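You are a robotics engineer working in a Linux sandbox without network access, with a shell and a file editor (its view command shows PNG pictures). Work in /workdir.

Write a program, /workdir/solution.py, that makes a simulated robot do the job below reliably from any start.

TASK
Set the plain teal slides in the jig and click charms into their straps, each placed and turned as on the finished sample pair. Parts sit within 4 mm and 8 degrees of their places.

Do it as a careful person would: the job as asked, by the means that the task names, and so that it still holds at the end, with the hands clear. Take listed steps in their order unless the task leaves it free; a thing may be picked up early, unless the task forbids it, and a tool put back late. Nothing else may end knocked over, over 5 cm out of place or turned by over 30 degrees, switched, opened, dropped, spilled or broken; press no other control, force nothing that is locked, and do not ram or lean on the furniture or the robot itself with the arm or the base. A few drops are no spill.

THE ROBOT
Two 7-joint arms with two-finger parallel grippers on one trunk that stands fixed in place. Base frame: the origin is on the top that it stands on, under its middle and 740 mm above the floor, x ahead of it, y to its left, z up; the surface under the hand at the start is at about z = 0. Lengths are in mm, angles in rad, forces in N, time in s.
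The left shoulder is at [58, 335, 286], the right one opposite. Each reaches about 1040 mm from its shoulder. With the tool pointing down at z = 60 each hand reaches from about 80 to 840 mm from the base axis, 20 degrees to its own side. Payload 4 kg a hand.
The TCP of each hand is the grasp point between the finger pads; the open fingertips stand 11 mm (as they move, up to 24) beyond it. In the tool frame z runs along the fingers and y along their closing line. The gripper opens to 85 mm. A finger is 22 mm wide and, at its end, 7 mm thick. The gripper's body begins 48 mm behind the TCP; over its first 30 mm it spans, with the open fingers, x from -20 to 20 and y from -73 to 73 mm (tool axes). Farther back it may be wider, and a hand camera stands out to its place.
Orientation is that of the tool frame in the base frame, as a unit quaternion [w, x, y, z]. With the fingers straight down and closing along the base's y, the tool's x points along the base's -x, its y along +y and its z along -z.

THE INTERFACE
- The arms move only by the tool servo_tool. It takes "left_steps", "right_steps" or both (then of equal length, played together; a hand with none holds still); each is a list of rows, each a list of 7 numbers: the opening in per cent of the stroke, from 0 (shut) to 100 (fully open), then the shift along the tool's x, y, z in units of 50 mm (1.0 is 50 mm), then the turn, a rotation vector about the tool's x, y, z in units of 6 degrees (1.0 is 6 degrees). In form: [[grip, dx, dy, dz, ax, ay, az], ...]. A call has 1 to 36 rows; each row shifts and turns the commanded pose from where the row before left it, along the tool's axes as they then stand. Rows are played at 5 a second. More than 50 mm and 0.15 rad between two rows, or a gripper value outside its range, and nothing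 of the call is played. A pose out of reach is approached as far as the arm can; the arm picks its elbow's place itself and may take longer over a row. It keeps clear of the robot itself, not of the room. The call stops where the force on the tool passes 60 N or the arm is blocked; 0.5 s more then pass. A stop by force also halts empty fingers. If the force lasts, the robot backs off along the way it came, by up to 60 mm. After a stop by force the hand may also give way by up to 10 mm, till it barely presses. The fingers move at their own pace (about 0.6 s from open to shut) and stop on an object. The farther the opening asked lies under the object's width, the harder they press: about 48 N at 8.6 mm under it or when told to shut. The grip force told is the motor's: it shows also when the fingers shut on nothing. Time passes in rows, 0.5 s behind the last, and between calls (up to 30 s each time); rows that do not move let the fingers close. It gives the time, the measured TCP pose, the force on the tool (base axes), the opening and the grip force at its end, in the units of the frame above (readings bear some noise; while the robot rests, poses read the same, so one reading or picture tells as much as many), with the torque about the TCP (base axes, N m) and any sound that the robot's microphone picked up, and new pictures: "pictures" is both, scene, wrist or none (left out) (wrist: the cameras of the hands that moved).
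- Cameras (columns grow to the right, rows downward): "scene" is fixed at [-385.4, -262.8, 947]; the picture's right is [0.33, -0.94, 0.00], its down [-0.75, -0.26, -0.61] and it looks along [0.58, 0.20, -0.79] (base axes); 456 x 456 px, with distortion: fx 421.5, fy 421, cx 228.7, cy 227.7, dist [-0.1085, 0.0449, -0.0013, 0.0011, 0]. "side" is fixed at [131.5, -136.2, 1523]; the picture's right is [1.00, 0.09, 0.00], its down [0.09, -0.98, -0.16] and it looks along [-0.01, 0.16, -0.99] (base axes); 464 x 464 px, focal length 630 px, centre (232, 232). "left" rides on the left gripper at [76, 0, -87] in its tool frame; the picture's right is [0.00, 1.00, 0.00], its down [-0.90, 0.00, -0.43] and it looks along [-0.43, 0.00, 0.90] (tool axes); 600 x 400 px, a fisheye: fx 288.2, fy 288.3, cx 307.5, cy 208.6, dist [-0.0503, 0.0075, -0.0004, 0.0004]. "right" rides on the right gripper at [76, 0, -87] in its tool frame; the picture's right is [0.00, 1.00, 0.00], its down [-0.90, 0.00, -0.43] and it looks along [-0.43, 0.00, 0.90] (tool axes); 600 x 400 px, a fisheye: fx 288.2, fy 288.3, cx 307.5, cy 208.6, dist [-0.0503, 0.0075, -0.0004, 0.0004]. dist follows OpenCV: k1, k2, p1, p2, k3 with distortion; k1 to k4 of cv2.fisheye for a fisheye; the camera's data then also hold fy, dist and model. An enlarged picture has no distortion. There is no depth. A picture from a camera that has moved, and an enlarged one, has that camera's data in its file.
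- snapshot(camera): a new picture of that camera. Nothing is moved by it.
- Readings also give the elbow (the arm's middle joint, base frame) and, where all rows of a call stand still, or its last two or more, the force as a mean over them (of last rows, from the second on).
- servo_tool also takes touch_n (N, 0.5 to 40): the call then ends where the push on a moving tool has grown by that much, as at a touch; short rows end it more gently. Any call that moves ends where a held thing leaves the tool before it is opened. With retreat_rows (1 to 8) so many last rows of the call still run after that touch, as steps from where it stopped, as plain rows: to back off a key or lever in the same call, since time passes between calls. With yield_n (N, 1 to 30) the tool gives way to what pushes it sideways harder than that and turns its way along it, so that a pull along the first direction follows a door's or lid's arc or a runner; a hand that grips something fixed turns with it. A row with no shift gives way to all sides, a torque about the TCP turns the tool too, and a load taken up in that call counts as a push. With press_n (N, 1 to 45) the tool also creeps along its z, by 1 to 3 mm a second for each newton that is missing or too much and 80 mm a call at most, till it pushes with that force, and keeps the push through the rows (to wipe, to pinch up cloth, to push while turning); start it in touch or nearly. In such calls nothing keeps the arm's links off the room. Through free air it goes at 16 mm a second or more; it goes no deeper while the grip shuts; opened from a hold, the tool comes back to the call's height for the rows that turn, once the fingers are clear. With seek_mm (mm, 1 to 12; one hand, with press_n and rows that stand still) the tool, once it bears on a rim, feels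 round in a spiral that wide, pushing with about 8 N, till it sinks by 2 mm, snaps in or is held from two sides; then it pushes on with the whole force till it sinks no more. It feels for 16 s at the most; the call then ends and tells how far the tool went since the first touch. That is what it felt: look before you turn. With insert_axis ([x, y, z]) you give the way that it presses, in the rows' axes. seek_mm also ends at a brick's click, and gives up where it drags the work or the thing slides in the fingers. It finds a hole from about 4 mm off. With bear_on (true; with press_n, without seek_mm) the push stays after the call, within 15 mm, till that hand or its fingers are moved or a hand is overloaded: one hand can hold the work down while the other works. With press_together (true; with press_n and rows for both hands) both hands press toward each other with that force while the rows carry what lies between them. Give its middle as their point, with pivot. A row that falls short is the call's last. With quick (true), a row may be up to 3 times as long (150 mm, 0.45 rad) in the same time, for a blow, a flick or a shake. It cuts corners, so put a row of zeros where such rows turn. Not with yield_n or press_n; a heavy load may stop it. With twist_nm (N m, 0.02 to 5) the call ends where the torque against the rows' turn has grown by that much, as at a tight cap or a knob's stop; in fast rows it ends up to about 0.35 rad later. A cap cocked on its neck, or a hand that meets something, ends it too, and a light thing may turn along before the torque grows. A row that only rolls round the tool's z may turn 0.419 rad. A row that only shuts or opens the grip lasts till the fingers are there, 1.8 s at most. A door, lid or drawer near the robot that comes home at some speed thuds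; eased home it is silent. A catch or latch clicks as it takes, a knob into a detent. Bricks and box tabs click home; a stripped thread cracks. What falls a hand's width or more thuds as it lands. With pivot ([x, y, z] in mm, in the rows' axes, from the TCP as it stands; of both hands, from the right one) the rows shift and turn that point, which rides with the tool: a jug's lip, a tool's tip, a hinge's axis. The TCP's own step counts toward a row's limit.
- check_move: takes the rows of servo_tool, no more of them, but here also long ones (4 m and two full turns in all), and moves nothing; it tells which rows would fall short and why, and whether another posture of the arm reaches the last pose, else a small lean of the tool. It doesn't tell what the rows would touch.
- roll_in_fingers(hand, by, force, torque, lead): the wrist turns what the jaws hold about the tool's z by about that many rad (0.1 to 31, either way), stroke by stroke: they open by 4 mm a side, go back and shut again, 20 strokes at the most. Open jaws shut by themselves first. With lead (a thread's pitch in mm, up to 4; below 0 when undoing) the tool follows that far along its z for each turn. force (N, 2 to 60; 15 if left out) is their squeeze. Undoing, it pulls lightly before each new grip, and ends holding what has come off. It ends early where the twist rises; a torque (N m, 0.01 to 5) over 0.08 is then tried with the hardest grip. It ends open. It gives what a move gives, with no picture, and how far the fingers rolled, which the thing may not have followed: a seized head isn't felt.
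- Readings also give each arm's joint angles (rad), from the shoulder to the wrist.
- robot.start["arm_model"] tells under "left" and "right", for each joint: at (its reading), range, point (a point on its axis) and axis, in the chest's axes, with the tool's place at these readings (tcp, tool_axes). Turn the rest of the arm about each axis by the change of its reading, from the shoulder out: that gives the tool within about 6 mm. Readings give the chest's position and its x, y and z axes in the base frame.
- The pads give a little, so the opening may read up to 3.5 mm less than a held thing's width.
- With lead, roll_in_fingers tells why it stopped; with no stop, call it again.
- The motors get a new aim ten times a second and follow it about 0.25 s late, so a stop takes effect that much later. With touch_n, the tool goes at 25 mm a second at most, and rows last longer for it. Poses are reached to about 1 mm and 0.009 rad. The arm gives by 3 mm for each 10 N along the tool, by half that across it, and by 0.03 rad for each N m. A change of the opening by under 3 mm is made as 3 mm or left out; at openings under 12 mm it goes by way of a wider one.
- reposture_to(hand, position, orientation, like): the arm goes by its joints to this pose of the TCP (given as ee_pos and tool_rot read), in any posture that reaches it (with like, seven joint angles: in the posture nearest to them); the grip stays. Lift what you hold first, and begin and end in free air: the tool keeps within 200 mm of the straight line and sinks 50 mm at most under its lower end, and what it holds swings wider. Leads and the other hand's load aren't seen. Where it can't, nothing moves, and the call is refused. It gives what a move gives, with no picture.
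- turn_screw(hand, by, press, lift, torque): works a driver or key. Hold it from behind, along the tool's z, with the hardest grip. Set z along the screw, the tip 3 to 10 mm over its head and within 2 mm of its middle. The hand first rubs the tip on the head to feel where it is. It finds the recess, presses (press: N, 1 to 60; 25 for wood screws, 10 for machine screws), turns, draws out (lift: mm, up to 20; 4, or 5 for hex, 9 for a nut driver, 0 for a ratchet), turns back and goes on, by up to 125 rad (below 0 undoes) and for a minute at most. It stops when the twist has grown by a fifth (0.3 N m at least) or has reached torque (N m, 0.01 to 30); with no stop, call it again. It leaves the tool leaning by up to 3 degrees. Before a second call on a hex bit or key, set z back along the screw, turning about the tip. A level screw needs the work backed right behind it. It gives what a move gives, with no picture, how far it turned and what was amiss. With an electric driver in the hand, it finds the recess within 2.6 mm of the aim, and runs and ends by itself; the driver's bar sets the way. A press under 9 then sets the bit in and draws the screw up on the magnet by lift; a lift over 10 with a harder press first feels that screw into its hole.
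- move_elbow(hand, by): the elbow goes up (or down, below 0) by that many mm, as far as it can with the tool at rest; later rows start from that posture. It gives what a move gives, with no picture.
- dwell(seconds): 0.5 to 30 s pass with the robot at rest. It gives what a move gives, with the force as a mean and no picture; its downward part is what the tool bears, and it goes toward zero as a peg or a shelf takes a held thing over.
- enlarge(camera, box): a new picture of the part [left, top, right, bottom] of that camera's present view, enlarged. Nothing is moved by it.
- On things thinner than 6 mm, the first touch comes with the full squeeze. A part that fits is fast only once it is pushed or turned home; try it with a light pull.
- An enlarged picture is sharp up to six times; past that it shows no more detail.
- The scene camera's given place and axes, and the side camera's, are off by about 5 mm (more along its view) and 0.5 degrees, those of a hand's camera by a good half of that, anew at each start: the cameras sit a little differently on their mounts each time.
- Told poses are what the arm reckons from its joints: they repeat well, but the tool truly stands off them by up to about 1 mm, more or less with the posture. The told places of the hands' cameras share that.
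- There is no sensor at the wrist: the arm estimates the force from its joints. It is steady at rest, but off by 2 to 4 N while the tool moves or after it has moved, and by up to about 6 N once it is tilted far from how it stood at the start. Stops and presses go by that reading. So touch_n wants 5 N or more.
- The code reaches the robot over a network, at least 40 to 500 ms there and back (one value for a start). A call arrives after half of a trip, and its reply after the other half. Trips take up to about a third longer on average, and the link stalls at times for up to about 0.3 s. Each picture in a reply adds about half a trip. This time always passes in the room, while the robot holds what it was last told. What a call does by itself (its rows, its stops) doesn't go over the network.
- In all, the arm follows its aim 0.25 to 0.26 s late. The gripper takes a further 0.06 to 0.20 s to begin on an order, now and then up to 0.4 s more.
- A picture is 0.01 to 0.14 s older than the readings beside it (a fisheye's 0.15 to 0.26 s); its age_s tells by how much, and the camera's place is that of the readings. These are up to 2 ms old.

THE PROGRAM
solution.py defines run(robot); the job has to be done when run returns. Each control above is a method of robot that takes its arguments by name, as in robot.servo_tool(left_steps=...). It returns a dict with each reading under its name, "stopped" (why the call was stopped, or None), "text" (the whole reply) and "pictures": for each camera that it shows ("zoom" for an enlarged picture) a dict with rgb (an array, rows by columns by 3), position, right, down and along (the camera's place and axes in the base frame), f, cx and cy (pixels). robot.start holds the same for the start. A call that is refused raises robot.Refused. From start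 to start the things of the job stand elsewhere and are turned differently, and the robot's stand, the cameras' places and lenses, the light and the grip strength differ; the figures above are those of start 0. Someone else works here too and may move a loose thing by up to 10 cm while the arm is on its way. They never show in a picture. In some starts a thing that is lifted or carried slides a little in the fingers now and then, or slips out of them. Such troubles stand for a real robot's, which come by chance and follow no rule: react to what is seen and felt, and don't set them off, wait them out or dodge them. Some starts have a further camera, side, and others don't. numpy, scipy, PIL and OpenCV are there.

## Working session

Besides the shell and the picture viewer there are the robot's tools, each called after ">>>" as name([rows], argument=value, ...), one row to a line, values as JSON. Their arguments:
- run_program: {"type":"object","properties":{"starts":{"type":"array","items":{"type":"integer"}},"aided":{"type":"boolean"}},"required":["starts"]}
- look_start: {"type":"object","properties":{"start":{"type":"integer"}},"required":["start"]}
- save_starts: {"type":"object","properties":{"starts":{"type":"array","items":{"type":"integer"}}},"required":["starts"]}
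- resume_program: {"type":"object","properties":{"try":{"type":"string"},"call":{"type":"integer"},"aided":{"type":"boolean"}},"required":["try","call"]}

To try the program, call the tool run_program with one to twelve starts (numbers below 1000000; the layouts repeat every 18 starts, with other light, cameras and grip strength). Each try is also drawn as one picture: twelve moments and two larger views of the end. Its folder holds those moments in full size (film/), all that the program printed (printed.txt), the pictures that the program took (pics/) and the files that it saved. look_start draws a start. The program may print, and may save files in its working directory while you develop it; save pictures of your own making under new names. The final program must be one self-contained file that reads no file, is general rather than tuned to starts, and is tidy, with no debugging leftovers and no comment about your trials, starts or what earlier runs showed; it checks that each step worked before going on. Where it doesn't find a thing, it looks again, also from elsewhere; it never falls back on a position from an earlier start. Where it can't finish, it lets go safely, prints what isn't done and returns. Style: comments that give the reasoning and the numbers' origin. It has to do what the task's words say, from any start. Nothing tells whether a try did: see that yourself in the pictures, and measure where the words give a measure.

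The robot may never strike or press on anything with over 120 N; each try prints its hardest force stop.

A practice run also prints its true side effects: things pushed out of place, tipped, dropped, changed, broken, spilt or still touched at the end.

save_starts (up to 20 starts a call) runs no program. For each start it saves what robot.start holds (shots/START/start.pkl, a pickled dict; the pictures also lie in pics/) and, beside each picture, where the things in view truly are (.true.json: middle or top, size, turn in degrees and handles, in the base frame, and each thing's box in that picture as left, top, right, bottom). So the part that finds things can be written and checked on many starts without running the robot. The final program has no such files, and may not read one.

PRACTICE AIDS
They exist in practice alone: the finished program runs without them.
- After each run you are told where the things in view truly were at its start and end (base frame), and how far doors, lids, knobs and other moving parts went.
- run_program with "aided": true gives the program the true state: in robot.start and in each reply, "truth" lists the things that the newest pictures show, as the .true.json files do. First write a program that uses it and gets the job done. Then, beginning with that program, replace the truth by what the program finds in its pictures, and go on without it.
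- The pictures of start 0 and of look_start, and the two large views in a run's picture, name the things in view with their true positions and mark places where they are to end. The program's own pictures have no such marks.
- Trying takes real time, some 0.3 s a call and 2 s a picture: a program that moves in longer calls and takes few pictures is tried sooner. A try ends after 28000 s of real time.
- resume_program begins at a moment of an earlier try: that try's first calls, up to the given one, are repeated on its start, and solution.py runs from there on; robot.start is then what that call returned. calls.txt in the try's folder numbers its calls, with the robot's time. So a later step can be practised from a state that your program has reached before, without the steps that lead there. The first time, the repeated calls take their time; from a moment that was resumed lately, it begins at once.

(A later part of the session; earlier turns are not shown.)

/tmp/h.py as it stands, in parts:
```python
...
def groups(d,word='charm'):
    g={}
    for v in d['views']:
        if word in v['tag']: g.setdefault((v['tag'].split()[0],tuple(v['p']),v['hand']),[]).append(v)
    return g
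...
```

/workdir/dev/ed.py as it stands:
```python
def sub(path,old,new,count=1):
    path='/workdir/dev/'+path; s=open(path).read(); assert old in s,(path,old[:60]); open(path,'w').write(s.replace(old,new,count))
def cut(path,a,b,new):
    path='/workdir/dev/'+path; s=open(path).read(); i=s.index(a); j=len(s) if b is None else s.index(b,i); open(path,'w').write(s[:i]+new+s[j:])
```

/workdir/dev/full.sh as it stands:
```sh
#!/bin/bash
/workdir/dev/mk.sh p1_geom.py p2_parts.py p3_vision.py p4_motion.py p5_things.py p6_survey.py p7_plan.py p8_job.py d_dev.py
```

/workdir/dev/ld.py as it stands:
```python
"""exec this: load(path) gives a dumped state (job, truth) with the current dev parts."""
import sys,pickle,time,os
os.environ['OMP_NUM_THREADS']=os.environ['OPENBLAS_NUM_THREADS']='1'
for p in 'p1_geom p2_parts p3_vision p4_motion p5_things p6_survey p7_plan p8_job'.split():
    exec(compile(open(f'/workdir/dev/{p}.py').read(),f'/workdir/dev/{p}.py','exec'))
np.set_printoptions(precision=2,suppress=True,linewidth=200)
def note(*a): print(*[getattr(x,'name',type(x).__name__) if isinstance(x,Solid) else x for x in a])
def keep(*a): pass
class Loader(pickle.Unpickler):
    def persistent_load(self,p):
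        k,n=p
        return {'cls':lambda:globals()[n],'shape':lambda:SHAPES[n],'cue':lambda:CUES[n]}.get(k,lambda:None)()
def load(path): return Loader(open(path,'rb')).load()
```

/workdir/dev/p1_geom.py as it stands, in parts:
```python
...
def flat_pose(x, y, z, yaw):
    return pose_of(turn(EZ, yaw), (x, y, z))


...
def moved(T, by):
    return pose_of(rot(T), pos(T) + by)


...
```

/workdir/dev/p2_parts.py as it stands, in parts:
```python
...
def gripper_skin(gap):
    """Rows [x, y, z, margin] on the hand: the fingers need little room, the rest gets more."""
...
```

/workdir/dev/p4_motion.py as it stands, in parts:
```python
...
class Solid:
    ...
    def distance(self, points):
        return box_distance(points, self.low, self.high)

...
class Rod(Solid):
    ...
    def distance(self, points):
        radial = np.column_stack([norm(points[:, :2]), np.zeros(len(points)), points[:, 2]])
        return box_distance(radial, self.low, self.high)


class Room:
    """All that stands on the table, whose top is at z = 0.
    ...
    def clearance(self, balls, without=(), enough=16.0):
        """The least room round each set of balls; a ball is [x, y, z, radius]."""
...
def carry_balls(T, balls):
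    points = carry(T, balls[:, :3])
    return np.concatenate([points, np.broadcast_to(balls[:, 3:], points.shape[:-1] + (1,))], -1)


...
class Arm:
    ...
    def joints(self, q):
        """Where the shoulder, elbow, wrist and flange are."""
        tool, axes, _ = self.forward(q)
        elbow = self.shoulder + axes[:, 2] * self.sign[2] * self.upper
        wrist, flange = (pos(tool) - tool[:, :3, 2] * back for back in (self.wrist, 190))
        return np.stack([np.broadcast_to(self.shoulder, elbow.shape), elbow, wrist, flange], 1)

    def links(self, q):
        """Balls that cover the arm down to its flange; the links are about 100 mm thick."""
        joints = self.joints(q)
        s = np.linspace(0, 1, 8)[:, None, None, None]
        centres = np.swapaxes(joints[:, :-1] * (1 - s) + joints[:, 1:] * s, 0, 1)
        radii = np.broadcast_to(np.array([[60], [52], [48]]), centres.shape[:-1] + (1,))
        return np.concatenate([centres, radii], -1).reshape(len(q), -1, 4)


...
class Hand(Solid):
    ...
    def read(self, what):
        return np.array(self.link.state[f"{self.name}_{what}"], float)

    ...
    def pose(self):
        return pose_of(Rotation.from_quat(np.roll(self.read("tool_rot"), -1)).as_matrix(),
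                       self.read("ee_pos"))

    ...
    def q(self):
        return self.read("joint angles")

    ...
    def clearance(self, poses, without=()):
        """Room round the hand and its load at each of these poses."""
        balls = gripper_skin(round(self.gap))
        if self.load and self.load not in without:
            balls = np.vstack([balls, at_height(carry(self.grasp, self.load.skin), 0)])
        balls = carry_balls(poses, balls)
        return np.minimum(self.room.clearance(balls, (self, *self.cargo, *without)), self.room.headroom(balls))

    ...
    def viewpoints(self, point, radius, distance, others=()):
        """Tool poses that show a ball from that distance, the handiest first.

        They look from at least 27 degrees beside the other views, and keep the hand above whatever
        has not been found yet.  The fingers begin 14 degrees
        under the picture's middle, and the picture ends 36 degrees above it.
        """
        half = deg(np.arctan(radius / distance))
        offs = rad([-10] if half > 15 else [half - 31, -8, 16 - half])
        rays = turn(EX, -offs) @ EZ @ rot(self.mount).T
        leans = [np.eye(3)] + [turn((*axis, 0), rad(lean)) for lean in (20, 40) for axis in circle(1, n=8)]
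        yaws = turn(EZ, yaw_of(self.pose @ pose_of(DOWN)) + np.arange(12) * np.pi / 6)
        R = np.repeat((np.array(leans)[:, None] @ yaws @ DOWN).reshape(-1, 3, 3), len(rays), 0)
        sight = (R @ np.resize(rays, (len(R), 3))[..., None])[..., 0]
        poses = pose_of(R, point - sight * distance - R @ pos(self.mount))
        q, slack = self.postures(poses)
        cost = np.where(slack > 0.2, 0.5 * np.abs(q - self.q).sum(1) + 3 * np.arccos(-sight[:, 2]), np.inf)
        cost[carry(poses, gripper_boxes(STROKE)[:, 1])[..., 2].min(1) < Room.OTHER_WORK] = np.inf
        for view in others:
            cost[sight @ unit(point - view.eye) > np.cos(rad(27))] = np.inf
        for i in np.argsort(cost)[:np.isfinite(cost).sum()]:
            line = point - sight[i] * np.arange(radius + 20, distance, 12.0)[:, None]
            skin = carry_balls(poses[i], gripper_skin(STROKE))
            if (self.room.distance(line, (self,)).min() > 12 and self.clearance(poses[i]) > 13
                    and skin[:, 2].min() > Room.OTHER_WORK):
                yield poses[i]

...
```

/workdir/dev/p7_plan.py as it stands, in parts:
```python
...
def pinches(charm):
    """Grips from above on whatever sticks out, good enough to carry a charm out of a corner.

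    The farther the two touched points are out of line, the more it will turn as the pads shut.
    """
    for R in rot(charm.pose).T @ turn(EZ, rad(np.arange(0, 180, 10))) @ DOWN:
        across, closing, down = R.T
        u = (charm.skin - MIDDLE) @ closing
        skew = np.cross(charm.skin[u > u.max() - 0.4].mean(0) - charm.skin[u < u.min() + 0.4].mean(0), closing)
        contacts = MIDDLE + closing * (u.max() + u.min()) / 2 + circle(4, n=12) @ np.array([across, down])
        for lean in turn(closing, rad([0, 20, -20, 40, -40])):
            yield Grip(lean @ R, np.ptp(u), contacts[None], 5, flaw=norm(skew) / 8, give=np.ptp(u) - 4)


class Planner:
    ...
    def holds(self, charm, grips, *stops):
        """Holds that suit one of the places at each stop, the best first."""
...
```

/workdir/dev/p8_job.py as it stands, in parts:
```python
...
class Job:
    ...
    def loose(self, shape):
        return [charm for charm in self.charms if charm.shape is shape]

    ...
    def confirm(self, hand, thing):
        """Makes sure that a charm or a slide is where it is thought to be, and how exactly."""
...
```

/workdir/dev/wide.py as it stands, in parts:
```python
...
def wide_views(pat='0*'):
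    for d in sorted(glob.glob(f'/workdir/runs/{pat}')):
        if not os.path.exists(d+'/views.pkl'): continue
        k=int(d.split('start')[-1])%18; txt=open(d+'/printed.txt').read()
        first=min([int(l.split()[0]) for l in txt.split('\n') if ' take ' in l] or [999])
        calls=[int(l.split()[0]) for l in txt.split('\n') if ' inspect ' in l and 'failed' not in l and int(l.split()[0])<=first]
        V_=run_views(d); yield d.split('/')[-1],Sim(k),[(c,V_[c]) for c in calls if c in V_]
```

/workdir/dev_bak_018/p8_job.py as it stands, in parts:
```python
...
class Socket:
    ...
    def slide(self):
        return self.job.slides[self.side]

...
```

View /tmp/a.png

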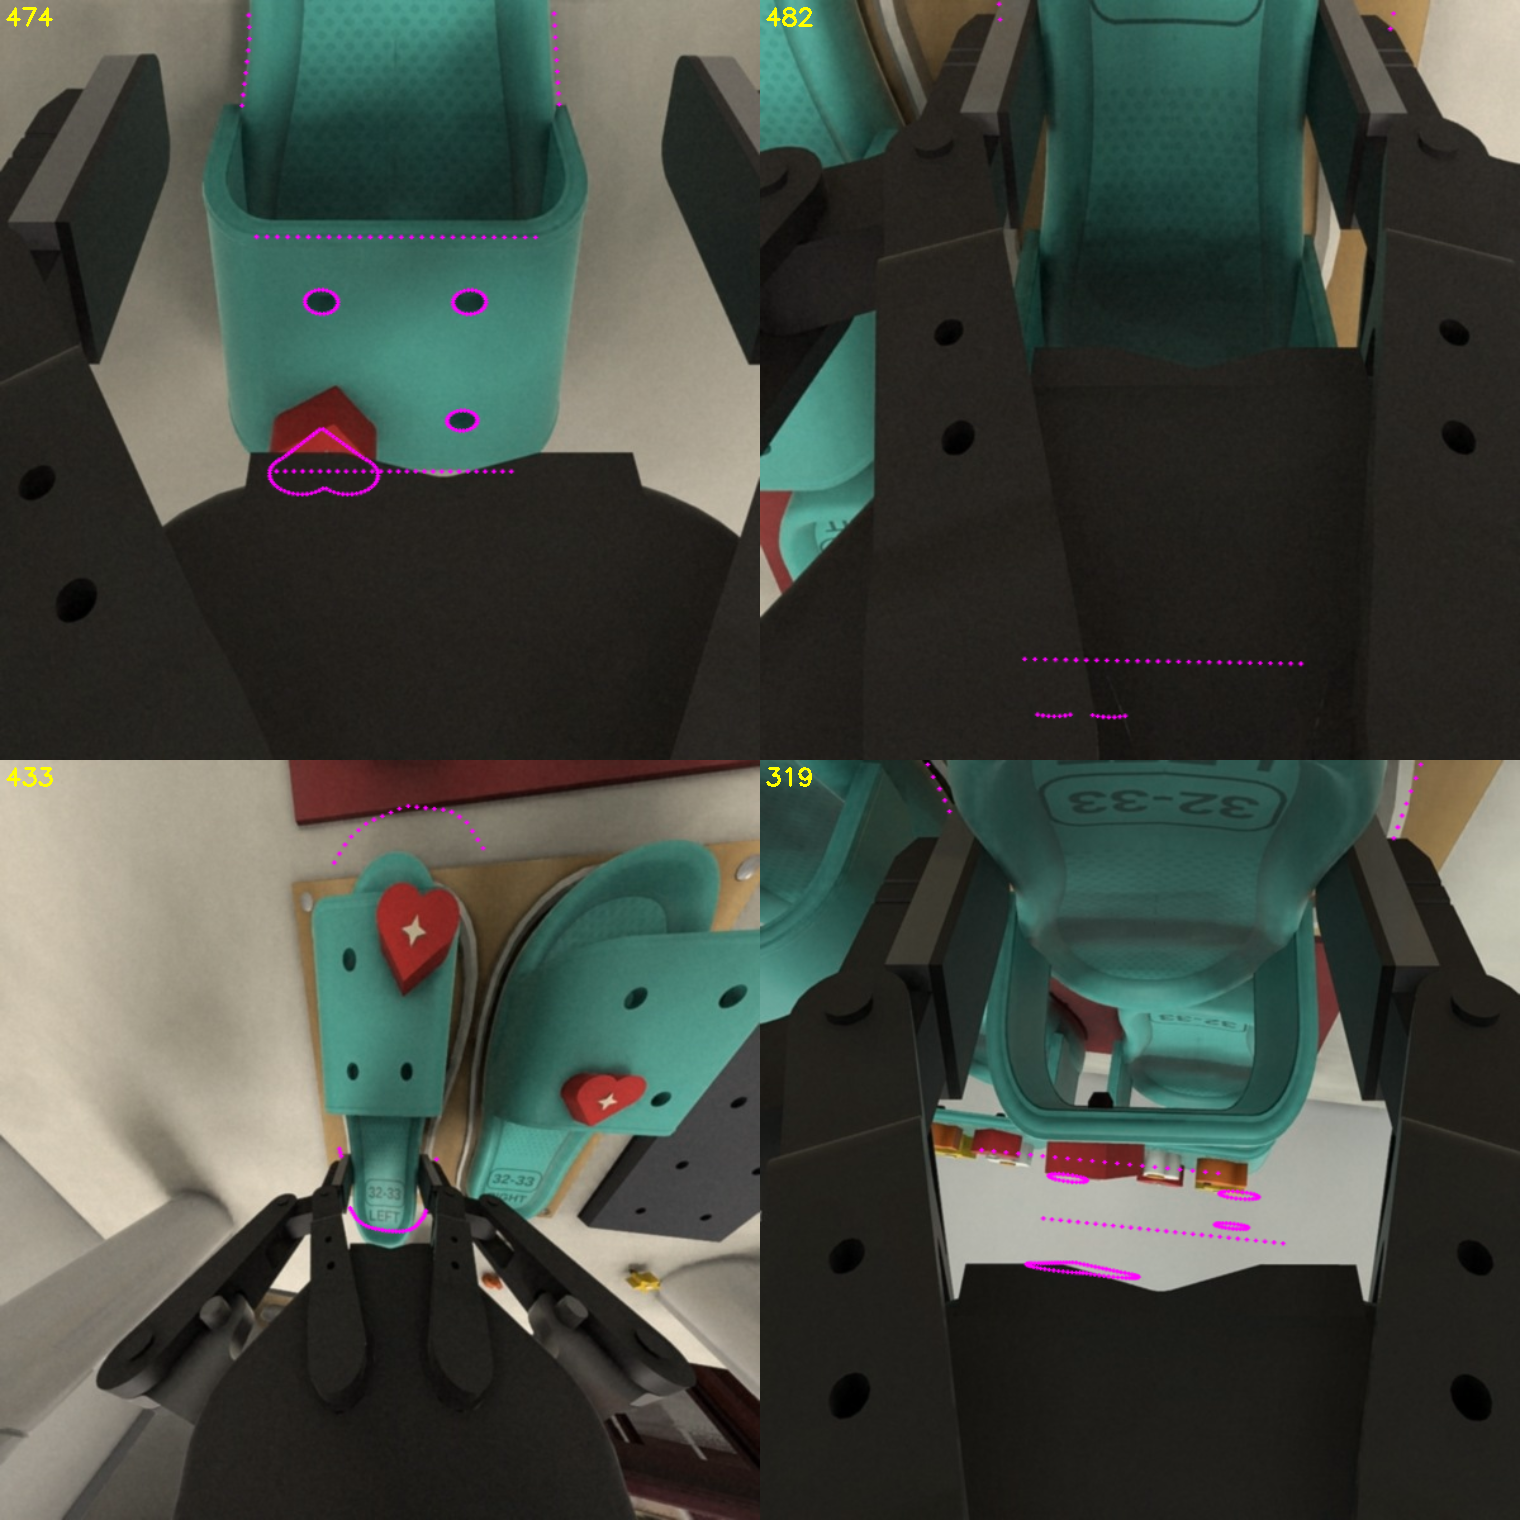

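```bash
cd /workdir && for f in runs/03[0-6]_start*/printed.txt; do awk -v f=$f '/take (left|right) slide/ && /width 70/ {t=$0; getline_=1} /shut / && getline_ {print f, t, "|", $0; getline_=0} /pop/ {print f, "POP", $0}' $f; done | sed 's/runs\///; s/\/printed.txt//' | cut -c1-170 | head -150
```

```text
030_start19  492  1066 take left slide right -0.1 lean 0.0 width 70 |  501  1089 shut 1.12 67.2 36.7
030_start27  452   752 take right slide right -0.07 lean 0.0 width 70 |  460   764 shut 0.67 67.7 43.9
030_start27  499   831 take right slide right -0.81 lean 0.0 width 70 |  508   849 shut 0.39 67.7 44.1
030_start29  433   831 take right slide left -0.1 lean 0.0 width 70 |  443   853 shut 0.57 67.2 47.6
030_start29  459   877 take right slide left -0.24 lean 0.0 width 70 |  466   889 shut 0.7 67.2 47.7
030_start29 POP  490   935   > servo_tool None ['heard: pop, pop']
030_start29  482   916 take right slide left -0.38 lean 8.0 width 70 |  490   935 shut 0.86 67.6 47.9
030_start31  565  1181 take right slide left -0.12 lean 0.0 width 70 |  574  1203 shut 0.5 67.3 40.5
030_start31  590  1224 take left slide right -0.12 lean 0.0 width 70 |  600  1249 shut 0.7 67.3 40.7
030_start32  423   814 take right slide left -0.07 lean 0.0 width 70 |  430   832 shut 0.42 66.7 33.6
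031_start29  603  1205 take left slide right -0.07 lean 0.0 width 70 |  612  1222 shut 1.01 67.2 48.0
031_start31  581  1229 take right slide left -0.12 lean 0.0 width 70 |  591  1254 shut 1.17 67.3 41.0
031_start36  463   761 take right slide left -0.07 lean 0.0 width 70 |  471   778 shut 0.62 67.1 38.0
031_start40  468   837 take left slide right -0.07 lean 0.0 width 70 |  477   854 shut 0.97 67.2 40.7
031_start41  450   801 take left slide left -0.07 lean 0.0 width 70 |  458   815 shut 0.72 67.2 36.8
031_start44  461   826 take right slide right -0.08 lean 0.0 width 70 |  469   841 shut 0.63 66.7 38.2
033_start51  791  1350 take right slide left -0.2 lean 8.0 width 70 |  803  1373 shut 0.52 67.9 37.9
033_start51 POP  828  1415   > servo_tool None ['heard: pop']
033_start51  819  1393 take left slide right -0.28 lean 2.0 width 70 |  829  1416 shut 2.15 67.9 38.0
033_start51  841  1432 take left slide right -0.27 lean 13.0 width 70 |  849  1447 shut 0.23 67.2 37.6
033_start53 1010  1864 take left slide right -0.12 lean 0.0 width 70 | 1020  1885 shut 1.23 67.2 37.7
033_start55  662  1481 take right slide right -0.08 lean 0.0 width 70 |  673  1507 shut 0.61 67.6 42.7
033_start58  833  1560 take right slide left -0.06 lean 0.0 width 70 |  841  1576 shut 0.88 67.1 43.0
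033_start61  871  1497 take right slide right -0.11 lean 0.0 width 70 |  881  1517 shut 1.08 66.8 39.9
033_start63  862  1586 take right slide left -0.07 lean 0.0 width 70 |  870  1602 shut 0.15 67.2 43.6
033_start64  619  1236 take right slide left -0.05 lean 0.0 width 70 |  627  1251 shut 0.42 66.8 36.8
036_start65  329   585 take right slide left -0.67 lean 31.0 width 70 |  337   606 shut 0.76 50.5 17.8
036_start65  701  1195 take right slide left -0.6 lean 31.0 width 70 |  728  1245 shut 0.46 23.2 47.5
036_start65 POP  877  1469   > servo_tool None ['heard: pop, pop']
036_start65  869  1450 take left slide left -0.87 lean 30.0 width 70 |  877  1469 shut 0.43 48.0 6.8
036_start65 POP 1043  1725   > servo_tool None ['heard: pop, pop']
036_start65 1034  1706 take right slide left -0.66 lean 30.0 width 70 | 1043  1725 shut 0.51 47.1 7.6
036_start65 1086  1789 take right slide left -0.14 lean 0.0 width 70 | 1096  1817 shut 0.7 48.0 8.0
036_start65 1112  1838 take right slide left -0.4 lean 8.0 width 70 | 1120  1853 shut 0.31 56.1 44.2
036_start65 1136  1878 take right slide right -1.04 lean 0.0 width 70 | 1147  1905 shut 0.96 51.5 29.7
036_start65 1165  1937 take right slide right -0.74 lean 0.0 width 70 | 1173  1953 shut 0.59 51.1 27.0
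036_start65 1199  1987 take left slide right -0.43 lean 7.0 width 70 | 1208  2035 shut 0.67 47.7 5.1
036_start65 1229  2088 take left slide right -0.41 lean 13.0 width 70 | 1237  2131 shut 0.32 46.5 9.9
036_start65 1269  2221 take right slide right -0.48 lean 13.0 width 70 | 1277  2266 shut 1.27 48.7 10.9
036_start65 1293  2289 take right slide right -0.62 lean 13.0 width 70 | 1301  2305 shut 0.58 48.0 10.7
036_start65 1317  2328 take right slide right -0.47 lean 13.0 width 70 | 1325  2343 shut 0.49 48.7 14.5
036_start65 1341  2365 take right slide right -0.9 lean 0.0 width 70 | 1349  2380 shut 0.75 51.1 28.3
036_start65 1365  2402 take right slide right -0.53 lean 13.0 width 70 | 1374  2424 shut 0.86 48.7 9.1
036_start65 1451  2588 take left slide left -0.2 lean 8.0 width 70 | 1460  2610 shut 1.11 48.4 7.5
036_start65 1497  2709 take left slide right -0.25 lean 8.0 width 70 | 1505  2725 shut 0.65 47.7 11.6
036_start65 1562  2851 take left slide right -0.44 lean 3.0 width 70 | 1573  2906 shut 0.57 47.7 8.3
036_start65 1613  2965 take left slide left -0.91 lean 10.0 width 70 | 1621  2983 shut 0.57 48.4 8.0
036_start65 1686  3069 take left slide left -0.84 lean 10.0 width 70 | 1694  3086 shut 0.39 48.4 7.7
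036_start65 1710  3132 take left slide left -0.37 lean 10.0 width 70 | 1718  3154 shut 0.97 47.7 8.9
036_start66 POP  621  1263   > servo_tool None ['heard: pop']
036_start66 POP  622  1266   > servo_tool stopped in row 4 (left hand): the held thing left the tool; the commanded pose is now the measured one ['heard: pop']
036_start66  614  1242 take right slide left -0.67 lean 8.0 width 70 |  623  1267 shut 0.41 48.8 7.7
036_start66 1152  2293 take right slide left -0.82 lean 23.0 width 70 | 1507  2898 shut 0.68 48.4 18.8
036_start67  336   683 take left slide right -0.57 lean 31.0 width 70 |  367   756 shut 0.94 23.2 44.1
036_start67  527  1054 take left slide right -0.64 lean 30.0 width 70 |  542  1090 shut 0.48 48.7 9.3
036_start67 1088  2180 take left slide right -0.47 lean 31.0 width 70 | 1097  2212 shut 0.73 67.6 44.7
036_start67 1190  2398 take right slide left -0.57 lean 31.0 width 70 | 1215  2442 shut 0.43 66.4 45.0
036_start67 1298  2611 take right slide left -0.07 lean 0.0 width 70 | 1306  2625 shut 0.87 67.3 44.8
036_start68 POP  287   524   > servo_tool None ['heard: pop']
036_start68  279   503 take right slide left -0.07 lean 0.0 width 70 |  287   524 shut 0.84 49.0 8.7
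036_start68  397   732 take right slide right -0.51 lean 13.0 width 70 |  406   753 shut 0.39 49.8 9.3
036_start68  424   791 take right slide left -0.26 lean 0.0 width 70 |  432   807 shut 0.65 49.0 9.0
036_start68  448   835 take right slide left -0.21 lean 0.0 width 70 |  456   851 shut 0.36 49.0 9.8
036_start68  472   877 take right slide left -0.76 lean 20.0 width 70 |  480   892 shut 0.51 49.8 9.6
036_start68  496   919 take right slide left -0.45 lean 10.0 width 70 |  505   938 shut 0.21 49.0 10.6
036_start68  517   956 take right slide left -0.19 lean 0.0 width 70 |  526   978 shut 0.94 48.6 8.8
036_start68  533   988 take right slide left -0.28 lean 13.0 width 70 |  541  1006 shut 0.97 48.6 10.1
036_start68 POP  618  1163   > servo_tool None ['heard: pop']
036_start68  607  1131 take left slide right -0.46 lean 12.0 width 70 |  618  1163 shut 0.75 48.6 9.0
036_start68  739  1381 take left slide right -0.93 lean 30.0 width 70 |  750  1410 shut 0.83 48.6 10.2
036_start68  969  1777 take left slide right -0.7 lean 10.0 width 70 |  979  1801 shut 1.13 49.8 9.4
036_start68  992  1821 take left slide right -0.27 lean 8.0 width 70 | 1001  1842 shut 0.58 49.8 10.7
036_start68 1204  2228 take left slide left -0.07 lean 0.0 width 70 | 1212  2245 shut 0.69 67.6 31.7
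036_start69 POP  294   567   > servo_tool None ['heard: pop']
036_start69  286   548 take left slide right -0.48 lean 31.0 width 70 |  294   567 shut 0.66 52.8 35.9
036_start69  420   823 take left slide left -0.34 lean 8.0 width 70 |  429   841 shut 0.79 48.6 9.7
036_start69  445   863 take left slide left -0.45 lean 13.0 width 70 |  453   878 shut 0.45 48.6 9.4
036_start69  469   900 take left slide left -0.64 lean 0.0 width 70 |  478   922 shut 1.16 48.3 9.8
036_start69  494   944 take left slide left -0.61 lean 0.0 width 70 |  502   960 shut 0.86 48.3 10.4
036_start69  518   983 take left slide left -0.56 lean 0.0 width 70 |  527  1005 shut 0.31 48.3 10.1
036_start69  543  1030 take left slide right -0.94 lean 20.0 width 70 |  553  1054 shut 0.77 48.6 9.3
036_start69  595  1142 take left slide left -0.35 lean 8.0 width 70 |  603  1158 shut 0.93 48.6 9.8
036_start69  619  1182 take left slide left -0.48 lean 13.0 width 70 |  627  1198 shut 0.46 48.3 10.2
036_start69  643  1221 take left slide left -0.45 lean 8.0 width 70 |  652  1244 shut 1.12 48.6 9.7
036_start69  669  1268 take left slide right -0.83 lean 22.0 width 70 |  681  1298 shut 0.32 47.9 11.9
036_start69  709  1341 take left slide left -0.7 lean 10.0 width 70 |  718  1364 shut 0.25 47.9 4.4
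036_start69  730  1383 take left slide right -0.46 lean 13.0 width 70 |  741  1411 shut 0.52 47.9 5.0
036_start69 POP  927  1768   > servo_tool stopped in row 12 (left hand): the force on the tool passed its limit at 60 N (the readings are from after the stop); the comman
036_start69 1141  2102 take left slide right -0.2 lean 0.0 width 70 | 1149  2123 shut 0.55 46.5 9.9
036_start69 1166  2150 take left slide left -0.47 lean 0.0 width 70 | 1175  2172 shut 0.37 47.2 15.4
036_start69 1202  2212 take left slide left -0.62 lean 8.0 width 70 | 1211  2232 shut 0.64 48.3 9.3
036_start69 1239  2273 take left slide left -0.8 lean 10.0 width 70 | 1248  2295 shut 0.25 43.8 30.9
036_start69 POP Not done: a charm has popped out again; the right slide is not in the jig; the left slide is not in the jig; the flower charm on the left slide is not cli
036_start70 POP  562   984   > servo_tool None ['heard: pop']
036_start70  551   962 take right slide left -0.56 lean 31.0 width 70 |  562   984 shut 1.45 47.6 8.8
036_start70  679  1178 take right slide left -0.18 lean 0.0 width 70 |  689  1198 shut 0.56 44.0 31.1
036_start70  707  1222 take right slide left -0.34 lean 8.0 width 70 |  715  1240 shut 0.73 47.9 8.0
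036_start70  731  1264 take right slide left -0.54 lean 8.0 width 70 |  740  1284 shut 0.93 42.0 21.4
036_start70  750  1297 take right slide left -0.28 lean 0.0 width 70 |  759  1316 shut 1.13 47.9 8.0
036_start70 POP  791  1390   > servo_tool None ['heard: pop']
036_start70  783  1350 take left slide left -0.34 lean 0.0 width 70 |  791  1390 shut 0.88 47.9 8.3
036_start70  808  1414 take left slide right -0.61 lean 8.0 width 70 |  820  1446 shut 0.6 47.9 7.6
036_start70  837  1473 take left slide right -0.53 lean 10.0 width 70 |  847  1496 shut 0.18 43.2 26.2
036_start70  861  1516 take left slide left -0.35 lean 8.0 width 70 |  872  1540 shut 0.73 47.9 8.0
036_start70  879  1550 take left slide left -0.2 lean 0.0 width 70 |  887  1564 shut 0.26 47.9 8.8
036_start70  918  1618 take right slide left -0.1 lean 0.0 width 70 |  927  1636 shut 0.3 47.6 4.5
036_start70  943  1660 take right slide left -0.19 lean 0.0 width 70 |  951  1676 shut 0.81 47.9 7.8
036_start70  967  1701 take right slide left -0.33 lean 8.0 width 70 |  975  1716 shut 0.47 47.9 8.2
036_start70 POP Not done: a charm has popped out again; the right slide is not in the jig; the left slide is not in the jig; the flower charm on the right slide is not cl
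036_start71  312   572 take left slide right -0.83 lean 22.0 width 70 |  322   602 shut 1.95 49.3 11.1
036_start71 POP  705  1316   > servo_tool None ['heard: pop, pop']
036_start71  695  1290 take left slide right -0.81 lean 30.0 width 70 |  705  1316 shut 0.88 48.7 11.3
036_start71 POP  839  1595   > servo_tool None ['heard: pop, pop']
036_start71  831  1577 take right slide left -0.57 lean 31.0 width 70 |  839  1595 shut 1.25 49.3 10.6
036_start71  970  1883 take left slide right -0.36 lean 0.0 width 70 |  980  1908 shut 0.38 49.3 10.0
036_start71  992  1926 take left slide right -0.26 lean 0.0 width 70 | 1000  1946 shut 0.89 49.3 10.4
036_start71 1018  1976 take left slide left -0.56 lean 13.0 width 70 | 1027  1998 shut 0.7 49.3 9.6
036_start71 1039  2017 take left slide right -0.16 lean 0.0 width 70 | 1050  2042 shut 0.37 49.3 10.4
036_start71 1161  2269 take right slide left -0.12 lean 1.0 width 70 | 1171  2294 shut 0.92 48.4 10.5
036_start71 1218  2369 take right slide left -0.1 lean 0.0 width 70 | 1226  2387 shut 0.81 49.3 11.4
036_start71 1242  2415 take right slide left -0.39 lean 8.0 width 70 | 1251  2440 shut 0.52 49.3 10.9
036_start71 1267  2467 take right slide left -0.46 lean 13.0 width 70 | 1275  2483 shut 0.69 49.6 13.3
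036_start71 1291  2509 take right slide left -0.21 lean 0.0 width 70 | 1300  2531 shut 0.61 48.7 11.3
036_start71 1317  2559 take right slide left -0.28 lean 0.0 width 70 | 1325  2577 shut 0.49 49.3 10.6
036_start71 1341  2603 take right slide left -0.41 lean 10.0 width 70 | 1349  2621 shut 0.61 49.3 11.2
036_start71 POP 1435  2813   > servo_tool None ['heard: pop']
036_start71 1427  2792 take left slide right -0.08 lean 0.0 width 70 | 1435  2813 shut 0.15 49.3 9.5
036_start71 1475  2942 take right slide left -0.14 lean 0.0 width 70 | 1485  2994 shut 0.36 49.3 10.8
036_start71 1501  3020 take right slide left -0.27 lean 0.0 width 70 | 1509  3039 shut 0.94 49.3 10.5
036_start71 1525  3066 take right slide left -0.29 lean 0.0 width 70 | 1533  3085 shut 1.02 48.7 10.5
036_start71 1545  3106 take right slide left -0.2 lean 10.0 width 70 | 1553  3124 shut 0.32 49.6 12.5
036_start71 1560  3134 take right slide left -0.39 lean 22.0 width 70 | 1568  3156 shut 0.78 51.5 21.5
036_start71 1575  3166 take right slide right -0.3 lean 10.0 width 70 | 1585  3196 shut 0.86 48.7 10.2
036_start72  362   655 take right slide left -0.75 lean 30.0 width 70 |  370   672 shut 0.28 48.8 8.5
036_start72  528   936 take left slide right -0.67 lean 30.0 width 70 |  538   960 shut 0.27 48.5 8.8
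036_start72 POP  741  1328   > servo_tool None ['heard: pop']
036_start72  733  1307 take left slide right -0.49 lean 30.0 width 70 |  741  1328 shut 0.62 52.0 20.7
036_start72  916  1704 take left slide right -0.64 lean 13.0 width 70 |  925  1747 shut 0.52 48.5 8.9
036_start75  355   694 take left slide right -0.63 lean 31.0 width 70 |  365   723 shut 0.69 48.4 8.1
036_start75 POP  559  1086   > servo_tool None ['heard: pop']
036_start75  547  1060 take left slide right -0.51 lean 30.0 width 70 |  559  1086 shut 0.52 51.6 28.4
036_start75  643  1235 take left slide right -0.12 lean 0.0 width 70 |  653  1259 shut 0.67 46.8 11.1
036_start75  660  1269 take left slide right -0.05 lean 0.0 width 70 |  668  1286 shut 0.33 47.2 9.7
036_start75 POP  919  1777   > servo_tool None ['heard: pop, pop']
036_start75  910  1760 take right slide right -0.07 lean 0.0 width 70 |  919  1777 shut 0.28 48.4 7.6
036_start75  968  1857 take right slide right -0.71 lean 10.0 width 70 |  981  1887 shut 0.23 48.4 9.1
036_start75  998  1921 take right slide left -0.88 lean 10.0 width 70 | 1006  1939 shut 1.02 48.0 8.8
036_start75 1022  1967 take right slide left -0.54 lean 13.0 width 70 | 1031  1991 shut 0.4 47.2 11.7
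036_start75 1042  2004 take right slide left -0.58 lean 13.0 width 70 | 1051  2029 shut 0.27 48.0 9.8
036_start75 POP Not done: a charm has popped out again; the right slide is not in the jig; the left slide is not in the jig; the star charm on the right slide is not clic
```

```bash
cd /workdir && python - <<'E'
import re,glob
for f in sorted(glob.glob('runs/03[36]_start*/printed.txt')):
    cur=None; filled={'left':[],'right':[]}; pend=None; L=open(f).read().split('\n'); pop=0; out=[]
    for l in L:
        m=re.search(r'===== the (\w+) charm on the (\w+)',l)
        if m: cur=m.groups()
        if 'snap' in l and cur and cur[0] not in filled[cur[1]]: filled[cur[1]].append(cur[0])
        if 'pop' in l and 'heard' in l: pop+=l.count('pop')
        m=re.search(r'take (left|right) slide.*width 70',l)
        if m: pend=m.group(1); pop=0
        elif ' take ' in l: pend=None
        if 'shut' in l and pend and 'Setback' not in l:
            w=l.split(); out.append(f"{pend[0]}:{''.join(x[:2] for x in filled[pend]) or '-'} {w[4]}/{w[5]}"+' POP'*pop); pend=None
    if out: print(f[5:16],' | '.join(out[:9]))
E
```

```text
033_start51 r:hestfi 67.9/37.9 | l:heflstfi 67.9/38.0 POP | l:heflstfi 67.2/37.6
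033_start53 l:heflstfi 67.2/37.7
033_start55 r:heflstfi 67.6/42.7
033_start58 r:heflstfi 67.1/43.0
033_start61 r:heflstfi 66.8/39.9
033_start63 r:heflst 67.2/43.6
033_start64 r:heflstfi 66.8/36.8
036_start65 r:- 50.5/17.8 | l:hefl 48.0/6.8 POP POP | r:hefl 47.1/7.6 POP POP | r:hefl 48.0/8.0 | r:hefl 56.1/44.2 | r:hefl 51.5/29.7 | r:hefl 51.1/27.0 | l:hefl 47.7/5.1 | l:hefl 46.5/9.9
036_start66 r:hefl 48.8/7.7 POP POP
036_start67 l:- 48.7/9.3 | l:flstfi 67.6/44.7 | r:heflstfi 66.4/45.0 | r:heflstfi 67.3/44.8
036_start68 r:he 49.0/8.7 POP | r:he 49.8/9.3 | r:he 49.0/9.0 | r:he 49.0/9.8 | r:he 49.8/9.6 | r:he 49.0/10.6 | r:he 48.6/8.8 | r:he 48.6/10.1 | l:he 48.6/9.0 POP
036_start69 l:he 52.8/35.9 POP | l:he 48.6/9.7 | l:he 48.6/9.4 | l:he 48.3/9.8 | l:he 48.3/10.4 | l:he 48.3/10.1 | l:he 48.6/9.3 | l:he 48.6/9.8 | l:he 48.3/10.2
036_start70 r:he 47.6/8.8 POP | r:he 44.0/31.1 | r:he 47.9/8.0 | r:he 42.0/21.4 | r:he 47.9/8.0 | l:he 47.9/8.3 POP | l:he 47.9/7.6 | l:he 43.2/26.2 | l:he 47.9/8.0
036_start71 l:- 49.3/11.1 | l:hefl 48.7/11.3 POP POP | r:hefl 49.3/10.6 POP POP | l:hefl 49.3/10.0 | l:hefl 49.3/10.4 | l:hefl 49.3/9.6 | l:hefl 49.3/10.4 | r:hefl 48.4/10.5 | r:hefl 49.3/11.4
036_start72 r:- 48.8/8.5 | l:- 48.5/8.8 | l:he 52.0/20.7 POP | l:he 48.5/8.9
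036_start75 l:- 48.4/8.1 | l:he 51.6/28.4 POP | l:he 46.8/11.1 | l:he 47.2/9.7 | r:hefl 48.4/7.6 POP POP | r:hefl 48.4/9.1 | r:hefl 48.0/8.8 | r:hefl 47.2/11.7 | r:hefl 48.0/9.8
```

```bash
cd /workdir
grep -v -E "flat |offset|inspect " runs/036_start67/printed.txt | cut -c1-170 | sed -n '/^1088/,$p' | head -90; cat dev/sim3.py
```

```text
1088  2180 charm heart [ 324. -614.   10.] 0.0
1088  2180 TIP OUT left slide 3
1088  2180 take left slide right -0.47 lean 31.0 width 70
1093  2199 refit left slide [ 2.4  2.4 -0.4] [-0.4 -0.1 -0.1] 0.88 324 [0 0]
1097  2212 shut 0.73 67.6 44.7
1098  2214   > servo_tool stopped in row 5 (right hand): the held thing left the tool; the commanded pose is now the measured one []
Setback: something slipped out of the right hand.
1104  2222     truth plain teal left-foot slide [260.0, 45.0, 39.0] -90.0 0
1104  2222     truth plain teal right-foot slide [261.0, -59.0, 39.0] -90.0 0
1104  2222     truth heart charm [289.0, -4.0, 22.0] -39.0 78
1107  2225 refit left slide [ 0.  0. -0.] [-0. -0.  0.] 0.78 422 [ 1.4 -2.4]
1107  2225 refit left slide [ 1.2 -1.1 -1.3] [-0.8 -0.9 -0.2] 0.87 423 [0 0]
1107  2225 refit left slide [ -1.2  -4.5 -12.5] [-0.8  5.1 -0.2] 0.87 423 [0 0]
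1107  2225 refit left slide [  8.5  -3.  -11.9] [-1.2 -6.2 -0.5] 0.83 423 [1.4 2.4]
1107  2225 refit left slide [ 2.6  6.  -7.2] [ 7.1 -0.9 -0.1] 0.87 423 [0 0]
1107  2225 refit left slide [ 0.3 -1.6 -2.9] [-2.   0.4  0.5] 0.81 422 [0 0]
1107  2225 refit left slide [ -0.7   3.5 -15. ] [ 7.1  5.1 -0.2] 0.87 423 [0 0]
1107  2225 refit left slide [ 4.3  2.1 -7.5] [ 3.8 -3.2 -0.9] 0.67 421 [ 1.4 -2.4]
1107  2225 refit left slide [-2.6 -4.7 -8.9] [-2.6  5.6  0.3] 0.72 422 [ 1.4 -2.4]
1107  2225 refit left slide [  5.2  -2.  -11.1] [-1.6 -3.4 -0. ] 0.72 420 [ 1.4 -2.4]
1107  2225 slide 1 True [259.2  44.9   9. ] 0.32 [-0.   0.  57.3]
1110  2236     truth plain teal left-foot slide [260.0, 45.0, 39.0] -90.0 0
1110  2236     truth plain teal right-foot slide [261.0, -59.0, 39.0] -90.0 0
1110  2236     truth heart charm [289.0, -4.0, 22.0] -39.0 78
1141  2286 charm heart [ 632. -106.   10.] 0.0
1162  2331 charm heart [ 632. -106.   10.] 0.0
1176  2365 charm heart [ 322. -610.   10.] 0.0
1190  2398 TIP OUT right slide 4
1190  2398 take right slide left -0.57 lean 31.0 width 70
1211  2433 refit right slide [-0.3 -1.1  1.4] [-1.5 -0.2 -0.7] 0.95 384 [0 0]
1215  2442 shut 0.43 66.4 45.0
1228  2465 refit right slide [ 4.   2.9 -2.8] [ 1.2 -1.7  0.9] 0.93 269 [0 0]
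1230  2470 seat short 0.78
1232  2474    tipped at [500. 240.   0.]
1259  2521 charm heart [ 632. -100.   10.] 0.0
1286  2587 charm heart [ 632. -100.   10.] 0.0
Setback: no heart is to be seen.
1298  2611 refit right slide [-2.6  2.  -0. ] [-0. -0.  0.] 0.95 470 [0 0]
1298  2611 refit Jig [0.1 2.5 0. ] [-0.  -0.  -0.2] 0.94 352 [0 0]
1298  2611 misfit right slide [-1.  -2.7  0. ] -0.01 abs [258.2 -59.5   9. ] [260.1  -3.8  -0. ]
1298  2611     truth plain teal right-foot slide [259.0, -60.0, 39.0] -90.0 0
1298  2611 take right slide left -0.07 lean 0.0 width 70
1302  2616 refit right slide [ 2.4 -0.2 -1.3] [-0.  -0.3  0.1] 0.95 382 [0 0]
1306  2625 shut 0.87 67.3 44.8
1313  2636 refit right slide [ 0.4 -1.3 -0. ] [ 0.  -0.   0.1] 0.92 470 [0 0]
1313  2636 refit Jig [ 0.5 -1.2 -0. ] [-0.  -0.   0.1] 0.97 329 [0 0]
1313  2636 misfit right slide [-0.2 -0.1  0. ] 0.05 abs [259.7 -58.1   9. ] [260.7  -5.   -0. ]
1313  2636     truth plain teal right-foot slide [260.0, -58.0, 39.0] -90.0 0
1316  2639 refit left slide [-0.1  1.6 -0. ] [-0.  -0.   0.5] 0.82 426 [0 0]
1316  2639 refit Jig [-0.2 -0.5 -0. ] [ 0. -0. -0.] 0.95 364 [0 0]
1316  2639 misfit left slide [-0.2 -1.   0. ] 0.9 abs [259.1  46.5   9. ] [260.4  -5.5  -0. ]
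1316  2639     truth plain teal left-foot slide [259.0, 47.0, 39.0] -89.0 0
1322  2645 strap [98.9 96.6 95.9 96.3] fish charm heart charm star charm flower charm
1322  2645 check heart [[0.3 0.7]]
1322  2645 check flower [[0.4 1.4]]
1322  2645 check star [[0.6 1. ]]
1322  2645 check fish [[0.7 0.4]]
Not done: the heart charm on the left slide is not clicked in.
1324  2654 real 5210 cpu 670
"""tip_out and take-out on both slides, bare and with charms."""
import sys
src=open('/workdir/dev/sim.py').read().split("if __name__")[0]; exec(src)
def attempt(label,f,*a):
    t,c=SIM.clock,time.process_time()
    try: f(*a); print('##',label,'ok',round(SIM.clock-t),'s, cpu',round(time.process_time()-c))
    except Trouble as e: print('##',label,'FAILED',e); JOB.recover()
def work(self):
    self.look_round(); sides=sorted(self.slides,key=lambda s:norm(pos(self.slides[s].pose)-pos(self.jig.pose)))
    for s in sides: self.persist(self.seat,s)
    for rnd in range(2):
        for s in sides:
            attempt(f'tip {s} {rnd}',self.tip_out,self.slides[s]); print('   spot',self.last_seen); self.last_seen=None; self.persist(self.seat,s)
            def out(sl):
                h=self.slide_hold(sl); self.pick_up(h,sl); self.set_down(h.hand); print('   put',pos(sl.pose))
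            attempt(f'out {s} {rnd}',out,self.slides[s]); attempt(f'seat {s} {rnd}',self.seat,s)
        for k in self.sockets[:]:
            if rnd==0 and k.shape.name!='fish':
                self.sockets.remove(k); self.room.solids.append(k); self.filled[k.side].append(k)
    return []
Job.work=work
play(int(sys.argv[1]))
```

```bash
cd /workdir && python - <<'E'
exec(open('dev/ed.py').read())
# elbow margin
sub('p4_motion.py','''        """Balls that cover the arm down to its flange; the links are about 100 mm thick."""
''','''        """Balls that cover the arm down to its flange; the links are about 100 mm thick.

        The farther the elbow has drifted aside, the less exactly its way can be foreseen.
        """
''')
sub('p4_motion.py','''        return np.concatenate([centres, radii], -1).reshape(len(q), -1, 4)
''','''        balls = np.concatenate([centres, radii], -1)
        balls[:, -1, 0, 3] += 22 * np.abs(q[:, 2])
        return balls.reshape(len(q), -1, 4)
''')
# line of sight
sub('p4_motion.py','''        for i in np.argsort(cost)[:np.isfinite(cost).sum()]:
            line = point - sight[i] * np.arange(radius + 20, distance, 12.0)[:, None]
            skin = carry_balls(poses[i], gripper_skin(STROKE))
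            if (self.room.distance(line, (self,)).min() > 12 and self.clearance(poses[i]) > 13
                    and skin[:, 2].min() > Room.OTHER_WORK):
''','''        steps = np.arange(radius + 20, distance, 12.0)
        leeway = np.where(steps < 85, 1, 12)    # at its end, the line of sight may go down between two straps
        for i in np.argsort(cost)[:np.isfinite(cost).sum()]:
            skin = carry_balls(poses[i], gripper_skin(STROKE))
            if (np.all(self.room.distance(point - sight[i] * steps[:, None], (self,)) > leeway)
                    and self.clearance(poses[i]) > 13 and skin[:, 2].min() > Room.OTHER_WORK):
''')
sub('p7_plan.py','rad([0, 20, -20, 40, -40])','rad([0, 20, -20, 40, -40, 51, -51])')
E
python - <<'E'
exec(open('/workdir/dev/ld.py').read())
S=load('/workdir/runs/039_start102/state_401_recover.pkl'); job=S['job']; P=job.planner; room=job.room
h=job.hands[0]; q=np.array([[0,.5,1.,1,0,0,0]]); print(h.arm.links(q)[0][[18,19,20,21,22,23]], h.arm.joints(q)[0,1])
star=job.loose(SHAPES['star'])[0]; p0=star.pose; rng=np.random.default_rng(0)
for k in range(12):
    star.pose=moved(p0@flat_pose(0,0,0,rng.uniform(0,6)*(k>0)),np.r_[rng.normal(size=2)*3*(k>0),0])
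    H=P.holds(star,pinches(star),[star.pose]); print(pos(star.pose),len(H),[(round(x.score,2),(star.pose@x.pose)[:3,2].round(2)) for x in H[:2]])
E
```

```text
[[232.71 329.86 602.28  60.  ]
 [447.16 524.68 719.53  52.  ]
 [545.51 629.67 756.52  48.  ]
 [261.52 329.85 655.02  82.  ]
 [478.1  557.15 730.28  52.  ]
 [556.74 641.76 760.89  48.  ]] [261.52 329.85 655.02]
[  53.97 -435.4     8.12] 0 []
[  52.37 -434.31    8.12] 0 []
[  56.82 -437.51    8.12] 0 []
[  52.1  -435.27    8.12] 0 []
[  53.32 -439.13    8.12] 0 []
[  52.34 -436.35    8.12] 0 []
[  57.1  -435.78    8.12] 0 []
[  51.98 -434.34    8.12] 0 []
[  54.26 -437.63    8.12] 0 []
[  52.6  -434.74    8.12] 0 []
[  53.35 -435.87    8.12] 0 []
[  54.62 -434.33    8.12] 0 []
```

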